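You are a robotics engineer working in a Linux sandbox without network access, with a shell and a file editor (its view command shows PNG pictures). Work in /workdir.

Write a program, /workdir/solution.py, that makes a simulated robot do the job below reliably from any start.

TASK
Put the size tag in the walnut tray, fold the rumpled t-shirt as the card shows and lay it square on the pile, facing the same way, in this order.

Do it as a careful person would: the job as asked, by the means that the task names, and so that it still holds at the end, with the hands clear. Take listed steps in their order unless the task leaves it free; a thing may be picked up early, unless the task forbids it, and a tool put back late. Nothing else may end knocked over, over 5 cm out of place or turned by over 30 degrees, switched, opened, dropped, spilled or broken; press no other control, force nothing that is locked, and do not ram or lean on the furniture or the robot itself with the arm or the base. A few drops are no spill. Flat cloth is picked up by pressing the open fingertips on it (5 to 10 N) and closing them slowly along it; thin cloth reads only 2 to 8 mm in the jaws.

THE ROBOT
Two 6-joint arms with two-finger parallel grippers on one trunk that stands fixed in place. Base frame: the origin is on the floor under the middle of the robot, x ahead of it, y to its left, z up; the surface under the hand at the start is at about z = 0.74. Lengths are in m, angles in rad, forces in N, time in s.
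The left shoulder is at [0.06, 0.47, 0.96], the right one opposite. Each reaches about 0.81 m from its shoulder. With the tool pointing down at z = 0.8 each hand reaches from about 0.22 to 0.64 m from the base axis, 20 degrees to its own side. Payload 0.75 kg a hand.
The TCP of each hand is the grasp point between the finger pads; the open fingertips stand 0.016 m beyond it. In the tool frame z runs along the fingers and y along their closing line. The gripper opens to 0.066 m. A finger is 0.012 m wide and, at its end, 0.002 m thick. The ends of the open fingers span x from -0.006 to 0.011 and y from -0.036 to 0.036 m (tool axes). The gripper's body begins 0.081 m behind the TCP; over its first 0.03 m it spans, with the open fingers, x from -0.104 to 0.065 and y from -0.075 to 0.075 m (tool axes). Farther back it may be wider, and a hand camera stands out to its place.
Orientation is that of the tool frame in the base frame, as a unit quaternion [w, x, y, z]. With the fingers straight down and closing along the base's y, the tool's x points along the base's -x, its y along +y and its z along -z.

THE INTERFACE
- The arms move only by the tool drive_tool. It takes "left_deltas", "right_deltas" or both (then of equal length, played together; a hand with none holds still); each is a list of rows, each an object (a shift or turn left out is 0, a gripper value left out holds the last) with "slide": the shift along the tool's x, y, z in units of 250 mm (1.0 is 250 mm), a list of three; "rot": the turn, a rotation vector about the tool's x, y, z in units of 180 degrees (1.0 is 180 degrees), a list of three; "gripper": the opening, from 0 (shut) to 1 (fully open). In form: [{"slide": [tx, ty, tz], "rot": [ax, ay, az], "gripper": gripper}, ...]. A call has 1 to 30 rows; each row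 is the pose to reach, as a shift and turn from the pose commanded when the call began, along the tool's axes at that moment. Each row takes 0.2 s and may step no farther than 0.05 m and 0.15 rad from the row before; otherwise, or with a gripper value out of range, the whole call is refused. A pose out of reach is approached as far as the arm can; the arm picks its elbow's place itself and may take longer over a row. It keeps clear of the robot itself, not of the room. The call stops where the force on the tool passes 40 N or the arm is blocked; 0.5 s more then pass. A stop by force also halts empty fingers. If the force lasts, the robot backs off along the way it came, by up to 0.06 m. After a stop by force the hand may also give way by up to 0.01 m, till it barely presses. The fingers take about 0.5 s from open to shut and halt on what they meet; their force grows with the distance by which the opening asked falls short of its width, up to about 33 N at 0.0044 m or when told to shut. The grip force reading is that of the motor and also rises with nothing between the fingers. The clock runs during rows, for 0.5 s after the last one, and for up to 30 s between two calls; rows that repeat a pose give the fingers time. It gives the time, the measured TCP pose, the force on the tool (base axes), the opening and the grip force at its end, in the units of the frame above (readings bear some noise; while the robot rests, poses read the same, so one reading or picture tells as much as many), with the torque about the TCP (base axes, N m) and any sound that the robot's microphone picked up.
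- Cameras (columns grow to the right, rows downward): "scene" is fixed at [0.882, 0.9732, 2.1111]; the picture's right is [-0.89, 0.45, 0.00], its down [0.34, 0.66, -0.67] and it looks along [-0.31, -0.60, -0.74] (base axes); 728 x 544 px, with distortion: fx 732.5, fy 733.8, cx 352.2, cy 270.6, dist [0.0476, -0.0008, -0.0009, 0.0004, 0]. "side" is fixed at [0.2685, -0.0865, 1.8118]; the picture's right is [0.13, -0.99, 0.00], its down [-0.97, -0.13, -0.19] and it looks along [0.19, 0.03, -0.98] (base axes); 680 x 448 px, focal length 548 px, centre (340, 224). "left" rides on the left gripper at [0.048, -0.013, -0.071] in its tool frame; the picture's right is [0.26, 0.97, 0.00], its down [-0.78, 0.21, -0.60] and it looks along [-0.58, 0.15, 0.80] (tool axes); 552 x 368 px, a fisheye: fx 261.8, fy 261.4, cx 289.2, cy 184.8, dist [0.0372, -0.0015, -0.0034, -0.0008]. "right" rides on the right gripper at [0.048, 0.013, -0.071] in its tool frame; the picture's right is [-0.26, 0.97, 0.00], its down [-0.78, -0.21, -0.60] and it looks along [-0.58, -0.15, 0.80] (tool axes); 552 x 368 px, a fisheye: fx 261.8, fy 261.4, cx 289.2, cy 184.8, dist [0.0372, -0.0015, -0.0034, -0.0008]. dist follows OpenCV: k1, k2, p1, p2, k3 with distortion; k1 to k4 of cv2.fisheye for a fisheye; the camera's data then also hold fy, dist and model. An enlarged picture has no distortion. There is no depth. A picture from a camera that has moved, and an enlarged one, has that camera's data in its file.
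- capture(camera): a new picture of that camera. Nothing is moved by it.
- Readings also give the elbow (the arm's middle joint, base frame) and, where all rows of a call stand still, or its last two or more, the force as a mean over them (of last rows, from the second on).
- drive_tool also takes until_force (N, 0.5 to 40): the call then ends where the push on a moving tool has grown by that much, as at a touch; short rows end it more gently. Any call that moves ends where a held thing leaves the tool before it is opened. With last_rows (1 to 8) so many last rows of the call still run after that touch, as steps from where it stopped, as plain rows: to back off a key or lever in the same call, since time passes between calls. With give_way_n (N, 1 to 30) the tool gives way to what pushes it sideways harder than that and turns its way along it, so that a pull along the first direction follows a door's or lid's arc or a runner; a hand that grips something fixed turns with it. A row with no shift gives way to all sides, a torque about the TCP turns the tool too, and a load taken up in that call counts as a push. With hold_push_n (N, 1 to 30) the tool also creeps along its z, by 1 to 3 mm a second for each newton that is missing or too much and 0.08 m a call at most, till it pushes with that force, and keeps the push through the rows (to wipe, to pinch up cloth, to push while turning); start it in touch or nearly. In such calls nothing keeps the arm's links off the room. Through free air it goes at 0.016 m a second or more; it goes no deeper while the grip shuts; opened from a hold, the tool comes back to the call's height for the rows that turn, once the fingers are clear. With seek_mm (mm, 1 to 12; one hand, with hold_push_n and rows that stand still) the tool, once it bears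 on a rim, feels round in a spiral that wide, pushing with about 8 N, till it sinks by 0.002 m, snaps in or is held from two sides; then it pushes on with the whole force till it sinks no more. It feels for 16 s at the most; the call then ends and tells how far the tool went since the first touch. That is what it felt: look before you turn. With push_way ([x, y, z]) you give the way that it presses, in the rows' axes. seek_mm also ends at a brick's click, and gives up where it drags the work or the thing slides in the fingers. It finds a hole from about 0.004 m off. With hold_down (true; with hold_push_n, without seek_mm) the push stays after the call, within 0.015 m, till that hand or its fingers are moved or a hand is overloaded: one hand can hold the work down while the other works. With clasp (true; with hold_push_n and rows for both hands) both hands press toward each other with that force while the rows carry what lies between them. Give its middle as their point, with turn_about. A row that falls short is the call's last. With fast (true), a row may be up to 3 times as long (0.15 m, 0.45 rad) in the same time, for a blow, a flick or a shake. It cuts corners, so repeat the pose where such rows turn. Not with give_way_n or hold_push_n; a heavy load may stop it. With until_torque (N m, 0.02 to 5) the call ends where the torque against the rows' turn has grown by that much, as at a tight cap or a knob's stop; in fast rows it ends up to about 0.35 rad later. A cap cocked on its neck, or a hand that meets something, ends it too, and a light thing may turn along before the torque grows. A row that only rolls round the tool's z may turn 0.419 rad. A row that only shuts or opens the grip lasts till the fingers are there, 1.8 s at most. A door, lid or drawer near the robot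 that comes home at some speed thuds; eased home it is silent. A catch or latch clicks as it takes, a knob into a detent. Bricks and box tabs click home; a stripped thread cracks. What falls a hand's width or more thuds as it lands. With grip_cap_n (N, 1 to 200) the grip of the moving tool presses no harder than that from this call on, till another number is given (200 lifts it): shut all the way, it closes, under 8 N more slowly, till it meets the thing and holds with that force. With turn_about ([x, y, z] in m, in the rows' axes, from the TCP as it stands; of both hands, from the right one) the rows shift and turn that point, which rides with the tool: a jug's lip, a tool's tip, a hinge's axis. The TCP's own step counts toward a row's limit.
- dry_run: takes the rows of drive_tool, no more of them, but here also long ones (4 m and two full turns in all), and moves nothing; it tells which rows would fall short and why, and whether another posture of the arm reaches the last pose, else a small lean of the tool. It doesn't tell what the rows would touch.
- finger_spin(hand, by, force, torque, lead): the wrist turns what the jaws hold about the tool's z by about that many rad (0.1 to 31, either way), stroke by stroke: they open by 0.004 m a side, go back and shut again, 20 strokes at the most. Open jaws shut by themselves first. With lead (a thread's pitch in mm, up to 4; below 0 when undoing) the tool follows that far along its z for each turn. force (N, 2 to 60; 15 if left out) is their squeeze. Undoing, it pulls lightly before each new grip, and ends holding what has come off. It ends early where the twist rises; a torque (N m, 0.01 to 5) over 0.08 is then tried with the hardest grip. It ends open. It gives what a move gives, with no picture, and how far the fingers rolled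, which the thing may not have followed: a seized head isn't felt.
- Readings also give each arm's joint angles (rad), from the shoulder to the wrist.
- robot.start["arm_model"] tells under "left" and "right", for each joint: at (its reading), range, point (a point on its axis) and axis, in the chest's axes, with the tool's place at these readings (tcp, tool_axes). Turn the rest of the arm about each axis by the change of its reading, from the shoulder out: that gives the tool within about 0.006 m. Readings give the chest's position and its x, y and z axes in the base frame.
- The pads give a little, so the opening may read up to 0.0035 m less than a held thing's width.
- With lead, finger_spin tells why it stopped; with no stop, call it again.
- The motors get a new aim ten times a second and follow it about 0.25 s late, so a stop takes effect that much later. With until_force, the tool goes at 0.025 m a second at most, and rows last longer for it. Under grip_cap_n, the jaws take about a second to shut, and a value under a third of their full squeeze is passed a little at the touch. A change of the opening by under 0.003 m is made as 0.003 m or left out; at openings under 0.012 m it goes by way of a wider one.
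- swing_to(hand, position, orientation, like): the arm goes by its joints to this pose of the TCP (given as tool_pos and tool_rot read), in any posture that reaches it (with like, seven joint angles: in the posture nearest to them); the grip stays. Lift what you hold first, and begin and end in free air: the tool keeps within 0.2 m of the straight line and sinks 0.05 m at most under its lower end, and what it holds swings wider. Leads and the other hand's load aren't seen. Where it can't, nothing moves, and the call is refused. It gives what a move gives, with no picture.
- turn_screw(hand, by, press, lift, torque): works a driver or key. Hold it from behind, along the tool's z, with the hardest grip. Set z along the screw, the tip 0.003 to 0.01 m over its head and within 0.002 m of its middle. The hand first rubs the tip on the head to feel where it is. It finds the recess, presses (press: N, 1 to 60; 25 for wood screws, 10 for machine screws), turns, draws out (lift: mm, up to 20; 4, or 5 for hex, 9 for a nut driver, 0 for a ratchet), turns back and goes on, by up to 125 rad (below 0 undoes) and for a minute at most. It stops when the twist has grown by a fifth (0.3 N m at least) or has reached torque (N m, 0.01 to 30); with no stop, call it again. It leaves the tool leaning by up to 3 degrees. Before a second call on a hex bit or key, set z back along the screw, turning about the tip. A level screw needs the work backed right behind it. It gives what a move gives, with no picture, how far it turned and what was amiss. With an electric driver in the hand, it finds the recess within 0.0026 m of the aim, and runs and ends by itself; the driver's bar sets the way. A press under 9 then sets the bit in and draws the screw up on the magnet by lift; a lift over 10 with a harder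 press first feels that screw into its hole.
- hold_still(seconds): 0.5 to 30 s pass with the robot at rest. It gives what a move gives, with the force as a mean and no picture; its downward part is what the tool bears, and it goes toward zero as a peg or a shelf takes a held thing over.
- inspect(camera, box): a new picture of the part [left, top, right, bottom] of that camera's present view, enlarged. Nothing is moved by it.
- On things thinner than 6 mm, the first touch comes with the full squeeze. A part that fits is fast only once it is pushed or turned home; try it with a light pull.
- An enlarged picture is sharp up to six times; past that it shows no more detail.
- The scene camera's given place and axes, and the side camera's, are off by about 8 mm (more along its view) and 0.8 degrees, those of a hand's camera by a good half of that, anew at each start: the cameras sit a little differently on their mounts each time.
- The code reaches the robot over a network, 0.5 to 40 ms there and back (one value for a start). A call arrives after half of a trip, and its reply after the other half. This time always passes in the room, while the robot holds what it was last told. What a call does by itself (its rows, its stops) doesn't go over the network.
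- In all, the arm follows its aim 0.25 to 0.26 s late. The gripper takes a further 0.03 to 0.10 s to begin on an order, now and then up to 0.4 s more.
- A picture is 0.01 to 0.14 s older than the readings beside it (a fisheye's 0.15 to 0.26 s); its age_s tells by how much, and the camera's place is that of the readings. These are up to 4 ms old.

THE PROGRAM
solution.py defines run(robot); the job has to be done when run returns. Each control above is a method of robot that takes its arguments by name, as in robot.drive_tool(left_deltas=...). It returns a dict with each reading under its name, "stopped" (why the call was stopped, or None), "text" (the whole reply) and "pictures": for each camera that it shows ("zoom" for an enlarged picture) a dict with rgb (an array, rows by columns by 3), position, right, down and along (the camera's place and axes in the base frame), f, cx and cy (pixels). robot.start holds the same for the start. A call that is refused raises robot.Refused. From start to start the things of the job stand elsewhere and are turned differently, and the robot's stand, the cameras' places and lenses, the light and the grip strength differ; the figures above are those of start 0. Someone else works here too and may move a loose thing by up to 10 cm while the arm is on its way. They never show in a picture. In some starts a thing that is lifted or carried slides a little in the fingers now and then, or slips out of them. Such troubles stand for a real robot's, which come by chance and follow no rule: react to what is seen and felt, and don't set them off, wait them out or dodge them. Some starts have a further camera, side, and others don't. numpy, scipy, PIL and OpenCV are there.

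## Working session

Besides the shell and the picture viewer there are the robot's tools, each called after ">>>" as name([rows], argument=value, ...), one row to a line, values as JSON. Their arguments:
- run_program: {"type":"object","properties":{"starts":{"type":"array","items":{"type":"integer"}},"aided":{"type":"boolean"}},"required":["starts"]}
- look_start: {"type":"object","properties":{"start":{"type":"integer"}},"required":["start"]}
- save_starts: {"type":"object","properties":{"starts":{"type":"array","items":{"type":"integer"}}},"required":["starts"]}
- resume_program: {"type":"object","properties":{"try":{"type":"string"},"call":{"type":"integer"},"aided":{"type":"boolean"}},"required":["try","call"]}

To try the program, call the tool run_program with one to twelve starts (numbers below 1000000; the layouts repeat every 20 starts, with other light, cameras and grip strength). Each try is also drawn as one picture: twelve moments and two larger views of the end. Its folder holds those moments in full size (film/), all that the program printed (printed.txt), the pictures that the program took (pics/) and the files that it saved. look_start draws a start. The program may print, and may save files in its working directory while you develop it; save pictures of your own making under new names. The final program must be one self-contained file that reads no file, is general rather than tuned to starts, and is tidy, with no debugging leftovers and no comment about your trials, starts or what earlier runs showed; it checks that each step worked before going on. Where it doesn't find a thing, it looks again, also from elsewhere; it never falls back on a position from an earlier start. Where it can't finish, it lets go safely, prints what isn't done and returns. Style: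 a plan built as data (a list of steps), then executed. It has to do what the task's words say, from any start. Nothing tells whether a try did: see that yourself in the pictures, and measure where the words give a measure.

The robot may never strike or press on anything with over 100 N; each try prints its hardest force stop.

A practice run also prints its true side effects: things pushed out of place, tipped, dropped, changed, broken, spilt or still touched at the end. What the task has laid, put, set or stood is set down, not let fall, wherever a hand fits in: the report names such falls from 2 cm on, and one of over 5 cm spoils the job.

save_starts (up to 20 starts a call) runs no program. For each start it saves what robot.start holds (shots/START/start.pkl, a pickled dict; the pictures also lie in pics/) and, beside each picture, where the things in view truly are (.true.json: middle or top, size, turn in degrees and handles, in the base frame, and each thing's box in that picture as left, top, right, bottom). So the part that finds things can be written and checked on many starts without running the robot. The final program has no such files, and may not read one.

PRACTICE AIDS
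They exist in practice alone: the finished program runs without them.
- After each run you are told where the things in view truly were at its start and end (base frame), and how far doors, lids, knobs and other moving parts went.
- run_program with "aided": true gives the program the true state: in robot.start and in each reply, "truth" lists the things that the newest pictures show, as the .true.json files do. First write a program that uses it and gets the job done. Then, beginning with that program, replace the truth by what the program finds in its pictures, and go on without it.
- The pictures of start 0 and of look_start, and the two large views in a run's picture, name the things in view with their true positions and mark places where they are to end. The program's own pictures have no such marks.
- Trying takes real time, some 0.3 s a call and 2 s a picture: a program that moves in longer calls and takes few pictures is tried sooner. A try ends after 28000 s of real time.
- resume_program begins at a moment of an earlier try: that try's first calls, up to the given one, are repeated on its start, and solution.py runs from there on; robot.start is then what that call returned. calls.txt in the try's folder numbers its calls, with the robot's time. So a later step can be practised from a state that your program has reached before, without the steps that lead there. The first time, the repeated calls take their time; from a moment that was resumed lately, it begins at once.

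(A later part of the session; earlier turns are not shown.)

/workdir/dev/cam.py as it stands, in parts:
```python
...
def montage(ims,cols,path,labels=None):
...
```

View /workdir/v/b.png

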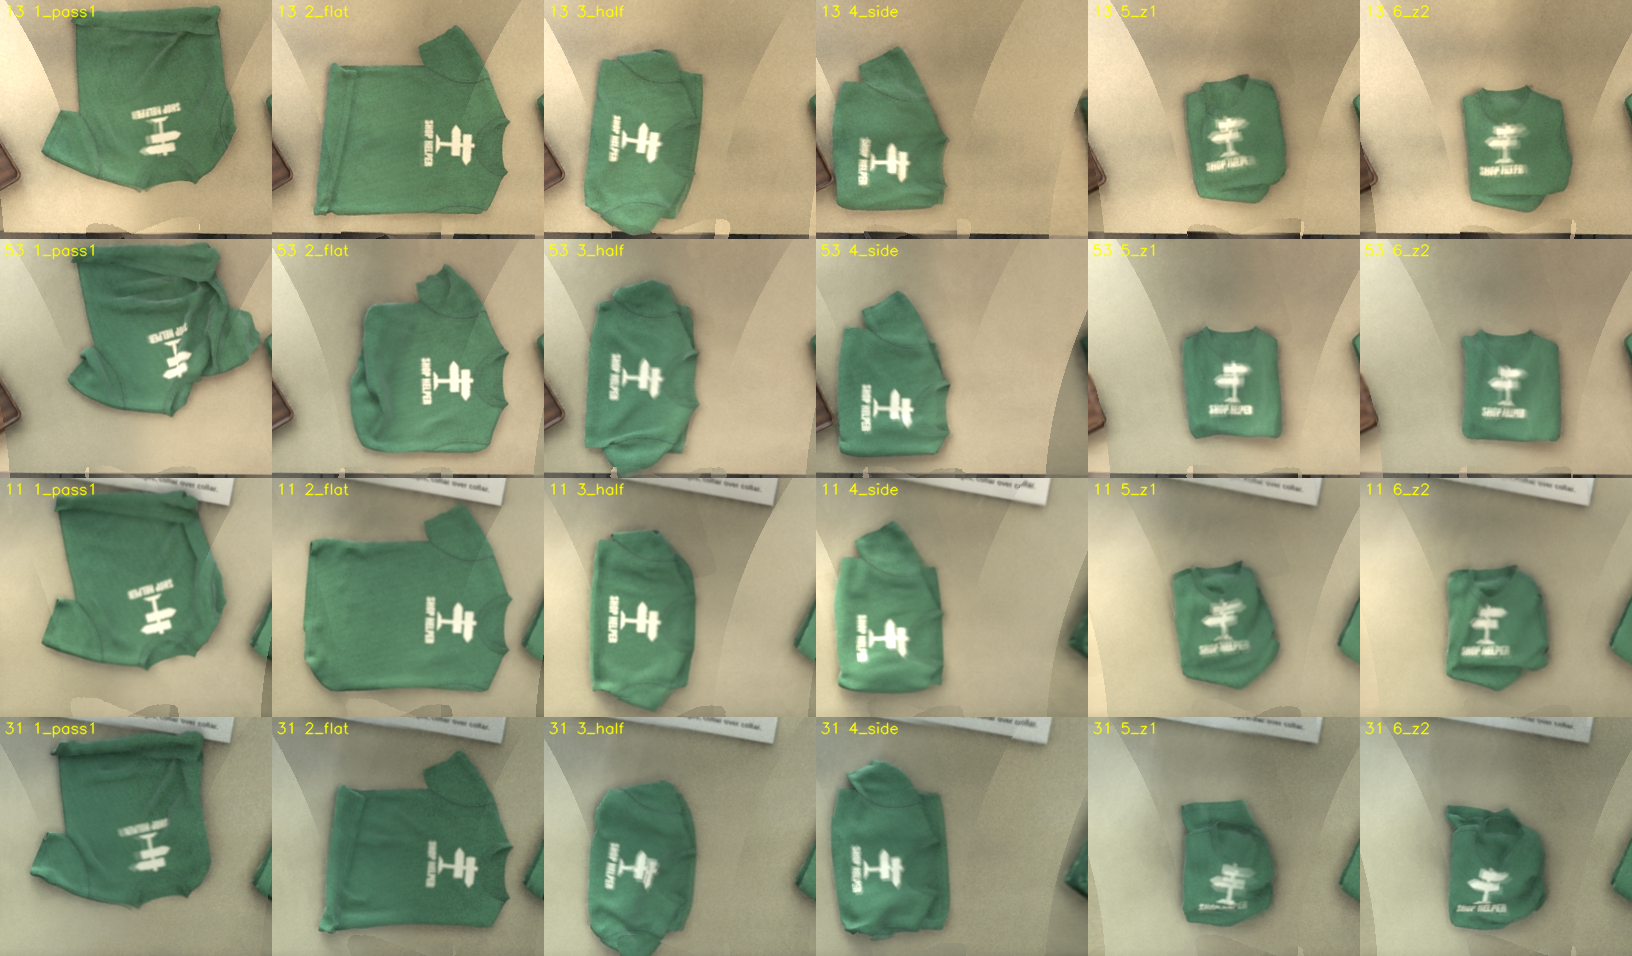

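View /workdir/v/c.png

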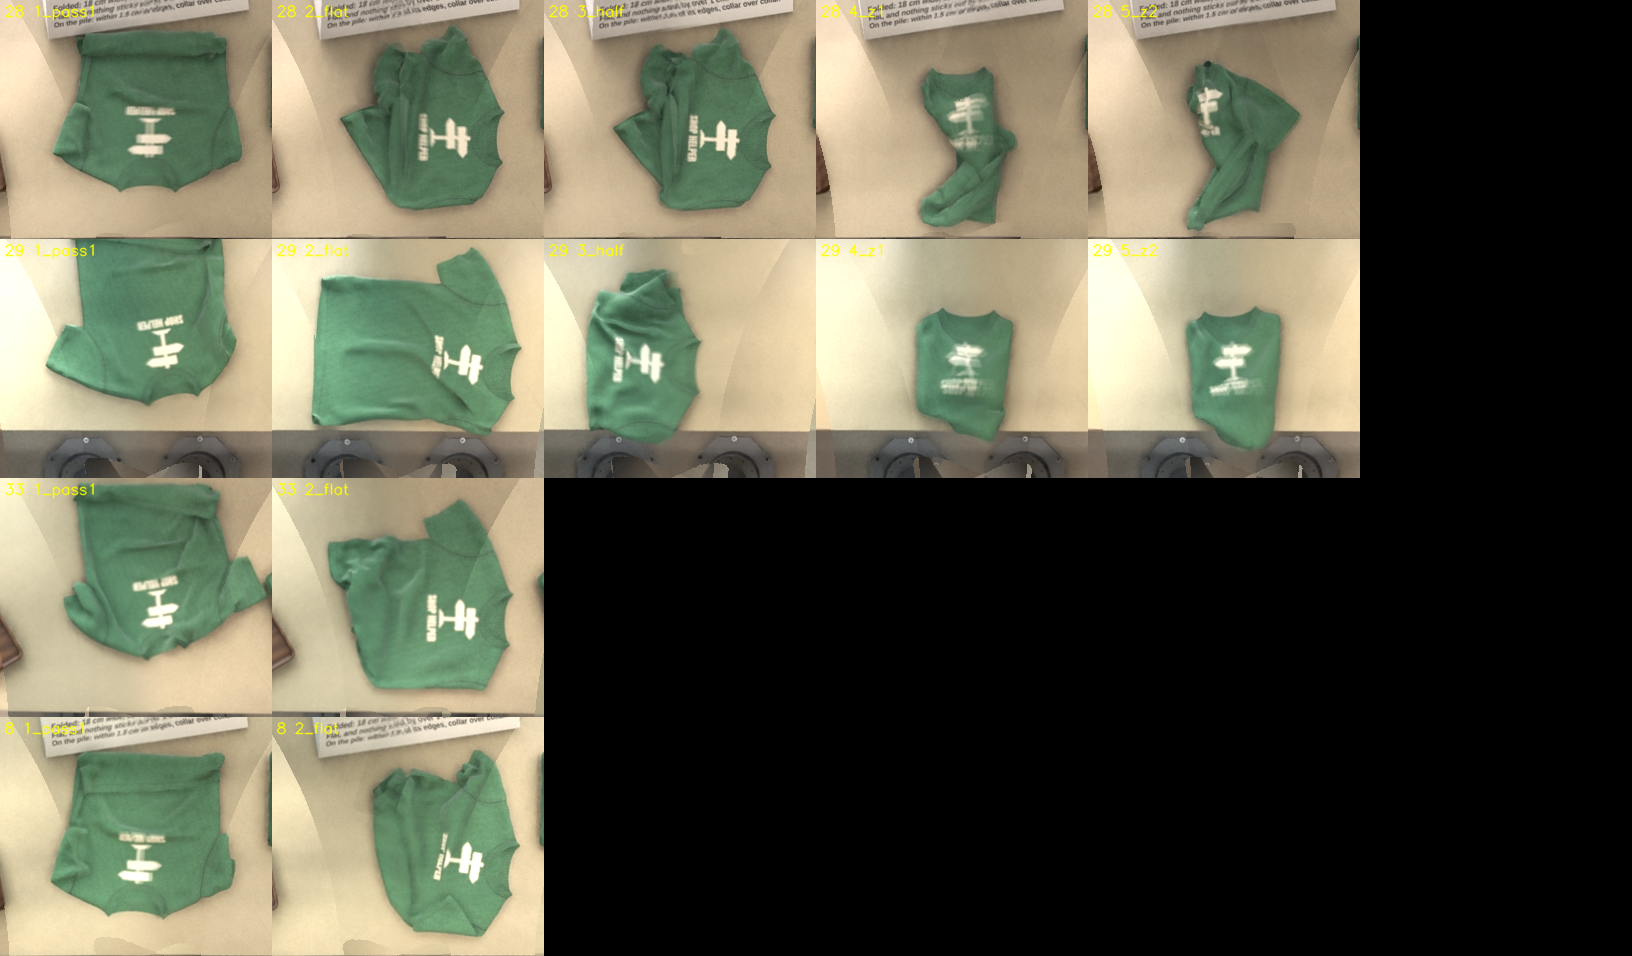

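View /workdir/v/a.png

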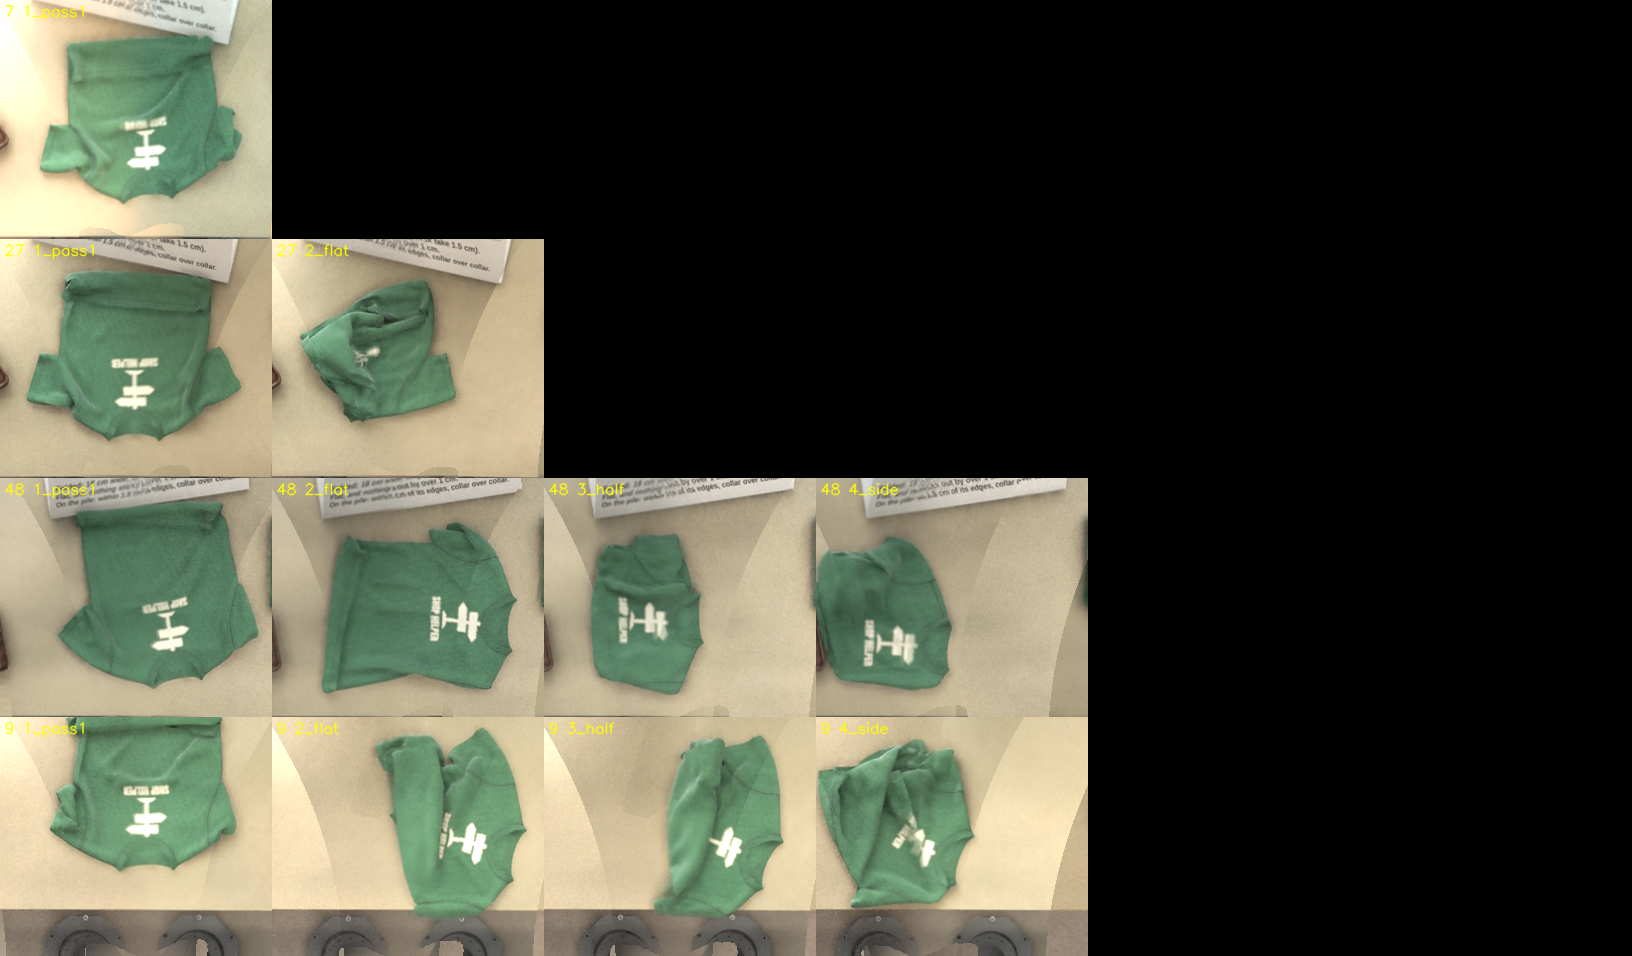

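```bash
cd /workdir/runs; for k in 53 13 11 31 29; do echo "--- $k"; grep -E "^(box|half|mid|flatten|pinch|draped|\|nA)" 021_start$k/log.txt | cut -c1-200 | sed 's/array//g'; done; ls 021_start53/pics | grep zoom
```

```text
--- 53
pinch 39.1 {'left': (0.0029, ([-0.0001, -0.0033,  0.0024])), 'right': (0.0043, ([0.0005, 0.0039, 0.0004]))}
|nA| 0.3676003264416396 -160.53894482142948
flatten 0.13 0.022 0.016 [0.5381 0.1161] [0.358  0.0525]
pinch 71.5 {'left': (0.0, ([ 0.0027, -0.0032,  0.0029])), 'right': (0.0038, ([0.0049, 0.0012, 0.0004]))}
pinch 75.8 {'left': (0.0023, ([ 0.0019, -0.0042,  0.0027]))}
draped True [0.0023, 0.0023] {'left': ([ 0.0066,  0.0004,  0.0014, -0.0002,  0.0087, -0.1799]), 'right': ([ 0.0058,  0.0011,  0.0001, -0.0024,  0.0025,  0.1828])}
mid -90.53198602583453 -0.13
pinch 108.1 {'left': (0.0058, ([ 0.0044, -0.0026,  0.0059])), 'right': (0.0061, ([ 0.0019,  0.0025, -0.0007]))}
draped True [0.0029, 0.0035] {'left': ([-0.0028, -0.0105,  0.0017, -0.0108,  0.0004, -0.0103]), 'right': ([ 0.0035,  0.0014,  0.0031, -0.0037,  0.2461,  0.4224])}
half -92.80085266970381 length [([-0.218, -0.004]), ([-0.218,  0.012]), ([-0.218,  0.002]), ([-0.217,  0.007]), ([-0.214,  0.   ])]
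pinch 130.1 {'left': (0.0049, ([ 0.0026, -0.004 ,  0.0047])), 'right': (0.0064, ([0.0038, 0.0036, 0.0018]))}
draped True [0.0046, 0.0058] {'left': ([ 0.006 , -0.0025,  0.0033,  0.0009,  0.0106, -0.243 ]), 'right': ([ 0.005 , -0.0005, -0.001 , -0.0069,  0.0061,  0.2415])}
half -88.5590946202239 length [([-0.219, -0.013]), ([-0.221,  0.004]), ([-0.221,  0.001]), ([-0.222,  0.01 ]), ([-0.219, -0.001])]
pinch 160.9 {'left': (0.0064, ([ 0.0037, -0.0043,  0.0035])), 'right': (0.007, ([-0.0006,  0.0051,  0.0025]))}
draped True [0.0046, 0.0058] {'left': ([ 0.0034,  0.0012,  0.0029,  0.0036,  0.3637, -0.29  ]), 'right': ([ 0.0004,  0.0011, -0.0106, -0.0049, -0.1949, -0.0068])}
draped True [0.0046, 0.0058] {'left': ([ 0.004 , -0.0018,  0.0005, -0.002 ,  0.3132,  0.0036]), 'right': ([-0.0022,  0.0062,  0.0067,  0.0128,  0.1111,  0.4822])}
box [ 0.3955 -0.0033] 3.393360341498346 [0.2133 0.1975] [0.2347 0.2028] neck [ 0.1046 -0.0009]
pinch 196.3 {'left': (0.0049, ([ 0.003 , -0.0058,  0.0061])), 'right': (0.0061, ([0.0041, 0.0039, 0.0049]))}
draped True [0.0046, 0.0052] {'left': ([ 0.0051,  0.0025,  0.0005,  0.0037,  0.1811, -0.4103]), 'right': ([-0.0006,  0.0019, -0.0123,  0.0014, -0.0257, -0.0026])}
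draped True [0.0046, 0.0052] {'left': ([ 0.0058, -0.0022,  0.0008,  0.0118,  0.1223,  0.0033]), 'right': ([-0.0011,  0.0039,  0.0055,  0.006 ,  0.2363,  0.3551])}
box [ 0.3879 -0.0197] -0.678240589308077 [0.2144 0.2012] [0.2263 0.2102] neck [0.1039 0.018 ]
--- 13
pinch 41.7 {'left': (0.0077, ([ 0.004 , -0.0002,  0.0016])), 'right': (0.0033, ([0.0019, 0.0021, 0.    ]))}
|nA| 0.3917065227948087 -169.46916429680186
flatten 0.13 0.022 0.016 [0.6437 0.1435] [0.339  0.0868]
pinch 68.0 {'left': (0.0024, ([ 0.0019, -0.0044,  0.0052])), 'right': (0.0026, ([0.0017, 0.0016, 0.0002]))}
draped True [0.002, 0.0018] {'left': ([ 0.0075, -0.002 ,  0.0035,  0.006 ,  0.0047, -0.0097]), 'right': ([ 0.0046,  0.0012, -0.    , -0.0064,  0.001 , -0.    ])}
mid -89.63179460656517 -0.11
pinch 103.7 {'left': (0.0044, ([ 0.0031, -0.0026,  0.0044])), 'right': (0.0055, ([ 0.0027,  0.0026, -0.0007]))}
draped True [0.0035, 0.0026] {'left': ([-0.0028, -0.0106,  0.0013, -0.0164, -0.0008, -0.0095]), 'right': ([ 0.0062,  0.0001,  0.0055, -0.0084,  0.1881,  0.4167])}
half -96.88187342685333 length [([-0.212,  0.005]), ([-0.211,  0.01 ]), ([-0.212,  0.013]), ([-0.212,  0.013]), ([-0.211,  0.013])]
pinch 130.8 {'left': (0.0033, ([ 0.004 , -0.0057,  0.0041])), 'right': (0.004, ([0.0039, 0.0024, 0.0005]))}
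draped True [0.0031, 0.0033] {'left': ([ 0.0033, -0.0006,  0.0015,  0.0003,  0.0016, -0.0643]), 'right': ([ 0.0056, -0.0016, -0.006 , -0.0051, -0.0006,  0.0489])}
half -85.64511163356056 length [([-0.146, -0.026]), ([-0.223, -0.002]), ([-0.222,  0.   ]), ([-0.223,  0.016]), ([-0.221,  0.006])]
pinch 156.5 {'left': (0.002, ([ 0.001 , -0.0032,  0.0034])), 'right': (0.0042, ([0.0024, 0.0035, 0.0027]))}
draped True [0.002, 0.0035] {'left': ([ 0.0034,  0.0013, -0.    ,  0.0053,  0.1868, -0.3506]), 'right': ([-0.0003,  0.0009, -0.0143,  0.0012, -0.1491, -0.0088])}
draped True [0.002, 0.0035] {'left': ([ 0.0024,  0.0001, -0.0037, -0.0003,  0.3017,  0.0053]), 'right': ([0.0004, 0.0028, 0.0055, 0.0068, 0.1148, 0.4751])}
box [ 0.4072 -0.0113] 7.135296603748384 [0.2449 0.1956] [0.2642 0.2034] neck [0.1195 0.0146]
pinch 185.2 {'left': (0.0026, ([ 0.0027, -0.0058,  0.0046])), 'right': (0.0042, ([0.0031, 0.0026, 0.0053]))}
draped True [0.0024, 0.004] {'left': ([-0.0002, -0.    ,  0.0064, -0.0028,  0.175 , -0.4225]), 'right': ([-0.0003,  0.0018, -0.0112, -0.0022, -0.0288, -0.008 ])}
draped True [0.0024, 0.004] {'left': ([ 0.0011, -0.0004, -0.0022,  0.0034, -0.0013,  0.0057]), 'right': ([-0.0027,  0.0034,  0.0069,  0.0095,  0.2931,  0.3036])}
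box [ 0.3907 -0.0298] 5.454462916488531 [0.237  0.2097] [0.2606 0.2213] neck [0.1143 0.015 ]
--- 11
pinch 37.6 {'left': (0.0086, ([ 0.0066, -0.0034,  0.0024])), 'right': (0.0043, ([0.0002, 0.004 , 0.0044]))}
|nA| 0.3899666652420435 -162.13869723089996
flatten 0.13 0.022 0.016 [0.62   0.1786] [0.3281 0.0845]
pinch 67.1 {'left': (0.002, ([ 0.0035, -0.0041,  0.0007])), 'right': (0.0047, ([0.004 , 0.0024, 0.0041]))}
draped True [0.002, 0.002] {'left': ([ 0.0082, -0.0019,  0.0024,  0.0062,  0.0131, -0.0104]), 'right': ([ 0.0043,  0.0023,  0.0014, -0.0007,  0.0037,  0.0097])}
mid -91.34391232184633 -0.11
pinch 99.3 {'left': (0.0051, ([ 0.003 , -0.0029,  0.0035])), 'right': (0.0055, ([0.0026, 0.0028, 0.0037]))}
draped True [0.0031, 0.0023] {'left': ([-0.0017, -0.0114,  0.0024, -0.0142,  0.0089, -0.0056]), 'right': ([ 0.0055,  0.0017,  0.0078, -0.0012,  0.1852,  0.4225])}
half -90.09255464024587 length [([-0.203,  0.003]), ([-0.203,  0.011]), ([-0.205,  0.013]), ([-0.203,  0.015]), ([-0.203,  0.013])]
pinch 125.5 {'left': (0.0035, ([ 0.0049, -0.0054,  0.0049])), 'right': (0.0078, ([0.006 , 0.0033, 0.0047]))}
draped True [0.0035, 0.0035] {'left': ([ 0.0069, -0.0026,  0.0021, -0.0008,  0.0098, -0.3107]), 'right': ([ 0.0062, -0.0004, -0.    , -0.0031,  0.0037,  0.3008])}
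half -85.90811899007002 length [([-0.21 ,  0.002]), ([-0.209,  0.008]), ([-0.209,  0.01 ]), ([-0.209,  0.016]), ([-0.209,  0.012])]
pinch 153.8 {'left': (0.0047, ([ 0.0042, -0.0026,  0.003 ])), 'right': (0.0035, ([0.0006, 0.006 , 0.0056]))}
draped True [0.002, 0.0031] {'left': ([ 0.0021,  0.0036, -0.003 ,  0.0011,  0.2541, -0.2174]), 'right': ([ 0.0002,  0.0038,  0.0016, -0.0018, -0.1828,  0.0769])}
draped True [0.002, 0.0031] {'left': ([ 0.0057,  0.0009, -0.0019, -0.0004,  0.1324,  0.006 ]), 'right': ([-0.0018,  0.0045,  0.0073,  0.0032,  0.4151,  0.487 ])}
box [0.3923 0.0126] 6.11482617999758 [0.2385 0.2002] [0.2611 0.2134] neck [0.1183 0.0089]
pinch 188.9 {'left': (0.0035, ([ 0.0035, -0.0054,  0.0042])), 'right': (0.0059, ([0.0034, 0.0042, 0.0072]))}
draped True [0.0031, 0.0051] {'left': ([ 0.0039,  0.0051, -0.0014,  0.0034,  0.0094, -0.1609]), 'right': ([-0.0039,  0.0029,  0.0021,  0.0089, -0.0027,  0.0122])}
draped True [0.0031, 0.0051] {'left': ([ 0.0032,  0.0001, -0.0023, -0.0017,  0.179 ,  0.0094]), 'right': ([-0.0022,  0.0043,  0.0056,  0.0034,  0.3544,  0.5414])}
box [0.3887 0.011 ] 0.2543146359430883 [0.2322 0.2067] [0.2539 0.2143] neck [0.1154 0.0155]
--- 31
pinch 32.8 {'left': (0.0023, ([ 0.0029, -0.0012,  0.002 ])), 'right': (0.0038, ([0.0013, 0.0034, 0.0039]))}
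|nA| 0.3782723886302039 -164.93480597630037
flatten 0.115 0.022 0.016 [0.6222 0.1705] [0.3286 0.0915]
pinch 61.9 {'left': (0.004, ([ 0.0032, -0.0042,  0.0029])), 'right': (0.0045, ([0.004 , 0.0018, 0.0042]))}
draped True [0.004, 0.004] {'left': ([ 0.0086, -0.0004,  0.003 ,  0.0079,  0.0022, -0.0032]), 'right': ([ 0.0059,  0.0013,  0.0013, -0.0053,  0.0033,  0.0098])}
mid -88.34512173282945 -0.08256787175453893
pinch 92.6 {'left': (0.0058, ([ 0.0026, -0.0011,  0.0036])), 'right': (0.0061, ([0.003 , 0.006 , 0.0054]))}
draped True [0.0029, 0.0029] {'left': ([-0.0006, -0.0099,  0.0022, -0.0087,  0.0005, -0.0056]), 'right': ([ 0.0069,  0.0002,  0.0064, -0.0051,  0.1868,  0.4208])}
half -91.59945884670016 length [([-0.195,  0.007]), ([-0.198,  0.015]), ([-0.199,  0.019]), ([-0.197,  0.022]), ([-0.193,  0.021])]
pinch 114.2 {'left': (0.004, ([ 0.0078, -0.0066,  0.0052])), 'right': (0.0032, ([0.0038, 0.0029, 0.0042]))}
draped True [0.0029, 0.0031] {'left': ([ 0.0042, -0.0012,  0.0005,  0.0034,  0.0041, -0.3002]), 'right': ([ 0.0068,  0.0004, -0.0018, -0.0075,  0.0043,  0.2934])}
half -83.97975246856075 length [([-0.204,  0.024]), ([-0.205,  0.027]), ([-0.207,  0.028]), ([-0.207,  0.032]), ([-0.205,  0.032])]
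pinch 147.1 {'left': (0.0068, ([ 0.0012, -0.003 ,  0.0033])), 'right': (0.0025, ([0.0028, 0.004 , 0.0041]))}
draped True [0.0022, 0.0025] {'left': ([ 0.0005,  0.0031, -0.0016, -0.005 ,  0.2448, -0.0989]), 'right': ([-0.0008,  0.0039,  0.0025, -0.0004, -0.062 ,  0.0639])}
draped True [0.0022, 0.0025] {'left': ([ 0.0008, -0.0026, -0.0032, -0.0003,  0.1915,  0.0035]), 'right': ([0.0003, 0.0014, 0.0047, 0.0031, 0.417 , 0.5416])}
box [0.3944 0.0064] 0.12968992459952305 [0.2481 0.1841] [0.258  0.1957] neck [ 0.0765 -0.0126]
pinch 176.4 {'left': (0.0023, ([ 0.0019, -0.0059,  0.0054])), 'right': (0.0029, ([0.0043, 0.0017, 0.0062]))}
draped True [0.0022, 0.0029] {'left': ([ 0.0033,  0.0028,  0.0055,  0.0031,  0.0716, -0.2337]), 'right': ([ 0.0028,  0.0009,  0.0056, -0.0082,  0.0059,  0.0135])}
draped True [0.0022, 0.0029] {'left': ([-0.0005, -0.0017, -0.003 ,  0.0005, -0.0013,  0.0126]), 'right': ([ 0.0019,  0.0031,  0.0088, -0.004 ,  0.4809,  0.4781])}
box [0.3811 0.0123] -1.7366725031734298 [0.2437 0.195 ] [0.2512 0.2151] neck [0.0988 0.0027]
--- 29
pinch 33.2 {'left': (0.0022, ([ 0.0018, -0.0036,  0.0008])), 'right': (0.0036, ([0.0005, 0.0044, 0.0036]))}
|nA| 0.39051376416203304 -167.27855770797234
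flatten 0.13 0.022 0.016 [0.6977 0.1449] [0.3911 0.0757]
pinch 59.6 {'left': (0.0017, ([ 0.0013, -0.0033,  0.0038])), 'right': (0.003, ([0.006 , 0.0016, 0.0047]))}
draped True [0.0016, 0.0026] {'left': ([ 0.0064, -0.001 ,  0.0017,  0.0075,  0.0039, -0.0024]), 'right': ([ 0.0074,  0.0014,  0.0018, -0.0066,  0.0051,  0.0036])}
mid -92.96211001494812 -0.10219090852007467
pinch 94.2 {'left': (0.0042, ([ 0.0028, -0.0025,  0.0045])), 'right': (0.0048, ([0.0019, 0.002 , 0.0037]))}
draped True [0.0042, 0.0042] {'left': ([-0.0029, -0.0105,  0.0002, -0.0115, -0.0018, -0.0072]), 'right': ([0.001 , 0.0017, 0.0035, 0.0072, 0.1857, 0.5358])}
half -90.23799648453651 length [([-0.224, -0.008]), ([-0.224,  0.008]), ([-0.224,  0.   ]), ([-0.224,  0.01 ]), ([-0.222, -0.008])]
pinch 118.7 {'left': (0.0061, ([ 0.0039, -0.0028,  0.0034])), 'right': (0.0035, ([0.0015, 0.0058, 0.0063]))}
draped True [0.0043, 0.0031] {'left': ([ 0.0031,  0.0009,  0.0025, -0.0002,  0.4318, -0.3505]), 'right': ([ 0.0008,  0.0033,  0.0059, -0.0026, -0.1111,  0.0741])}
draped True [0.0044, 0.003] {'left': ([ 0.003 , -0.0044,  0.0014, -0.0031,  0.376 , -0.0079]), 'right': ([-0.0022,  0.0035,  0.0032,  0.0063,  0.2321,  0.5458])}
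box [ 0.415 -0.007] -5.5692170208871925 [0.2445 0.1903] [0.2681 0.2046] neck [0.1285 0.0015]
pinch 149.5 {'left': (0.0035, ([ 0.0008, -0.0087,  0.0081])), 'right': (0.0039, ([-0.0001,  0.0075,  0.007 ]))}
draped True [0.003, 0.0036] {'left': ([ 0.0017,  0.0033, -0.0017,  0.0028,  0.2402, -0.4641]), 'right': ([-0.0016,  0.0015, -0.0119,  0.0009, -0.026 , -0.0062])}
draped True [0.0029, 0.0036] {'left': ([ 0.0025, -0.0024, -0.0011,  0.0071,  0.243 ,  0.0046]), 'right': ([-0.0017,  0.0042,  0.0055,  0.0074,  0.2914,  0.4859])}
box [ 0.4013 -0.0075] -3.494919908974371 [0.269  0.1792] [0.2949 0.2029] neck [0.1409 0.0161]
123_zoom.json
123_zoom.png
136_zoom.json
136_zoom.png
144_zoom.json
144_zoom.png
157_zoom.json
157_zoom.png
```

```bash
cd /workdir/dev; python3 -c "
from t_map import *
ims=[];lab=[]
for k in (53,13,11,29):
    for f in sorted(glob.glob(f'/workdir/runs/021_start{k}/pics/*zoom*.png')):
        ims.append(cv2.resize(cv2.imread(f)[...,::-1],(400,300),interpolation=cv2.INTER_AREA)); lab.append(str(k))
montage(ims,4,'/workdir/v/a.png',lab)"; cat t_map.py | head -50
```

```text
from t_cal import *
import os,glob
def survey(r):
    f=f'/workdir/runs/{r}/cal.pkl'
    if not os.path.exists(f):
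        if r.startswith('011'): arms,V,T=views_of(r)
        else: V,T=pickle.load(open(f'/workdir/runs/{r}/survey.pkl','rb'))[:2]
        F={h:C.clear_field([v for v in V if v.hand==h]) for h in C.HANDS}; X=C.calibrate(V,F); pickle.dump((V,T,X),open(f,'wb'))
    V,T,X=pickle.load(open(f,'rb'))
    return V,T,X,{h:C.Eye([v for v in V if v.hand==h]) for h in C.HANDS}
def rgb_of(grid,V,eyes,z=0.742):
    L=[grid.sample(v,v.rgb,z,eyes[v.hand].field) for v in V]; w=np.array([np.where(s>0.5,s,0)**24 for _,s in L])
    return ((np.array([l for l,_ in L])*w[...,None]).sum(0)/(w.sum(0)[...,None]+1e-20)).astype(np.uint8)
def flip(a): return np.ascontiguousarray(a[::-1,::-1])
def pix(grid,P): return np.round((np.array(grid.xy.shape[:2])-1-(np.asarray(P)[...,:2]-grid.origin)/grid.cell)[...,::-1]).astype(np.int32)
def edge(im,m,col): m=flip(m).astype(np.uint8); im[(m>0)&(cv2.erode(m,np.ones((3,3)))==0)]=col
if __name__=='__main__':
    ims=[]
    for r in ['014_start20','011_start6','011_start27','011_start12']:
        V,T,X,eyes=survey(r); g=C.Grid((0.12,0.9),(-0.72,0.6),0.003); t0=time.time(); ch=C.Chart(g,V,eyes,0.742); print(r,len(X),eyes['left'].table,eyes['right'].table,time.time()-t0)
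        im=flip(rgb_of(g,V,eyes)); edge(im,ch.footprint,(255,0,255)); ims.append(im)
        ims.append(flip(np.clip(128+np.dstack([ch.green*250,ch.green*250,ch.blue*300]),0,255).astype(np.uint8)))
        ims.append(flip(np.clip(200+ch.light*120,0,255).astype(np.uint8)))
    montage(ims,3,'../v/a.png')
```

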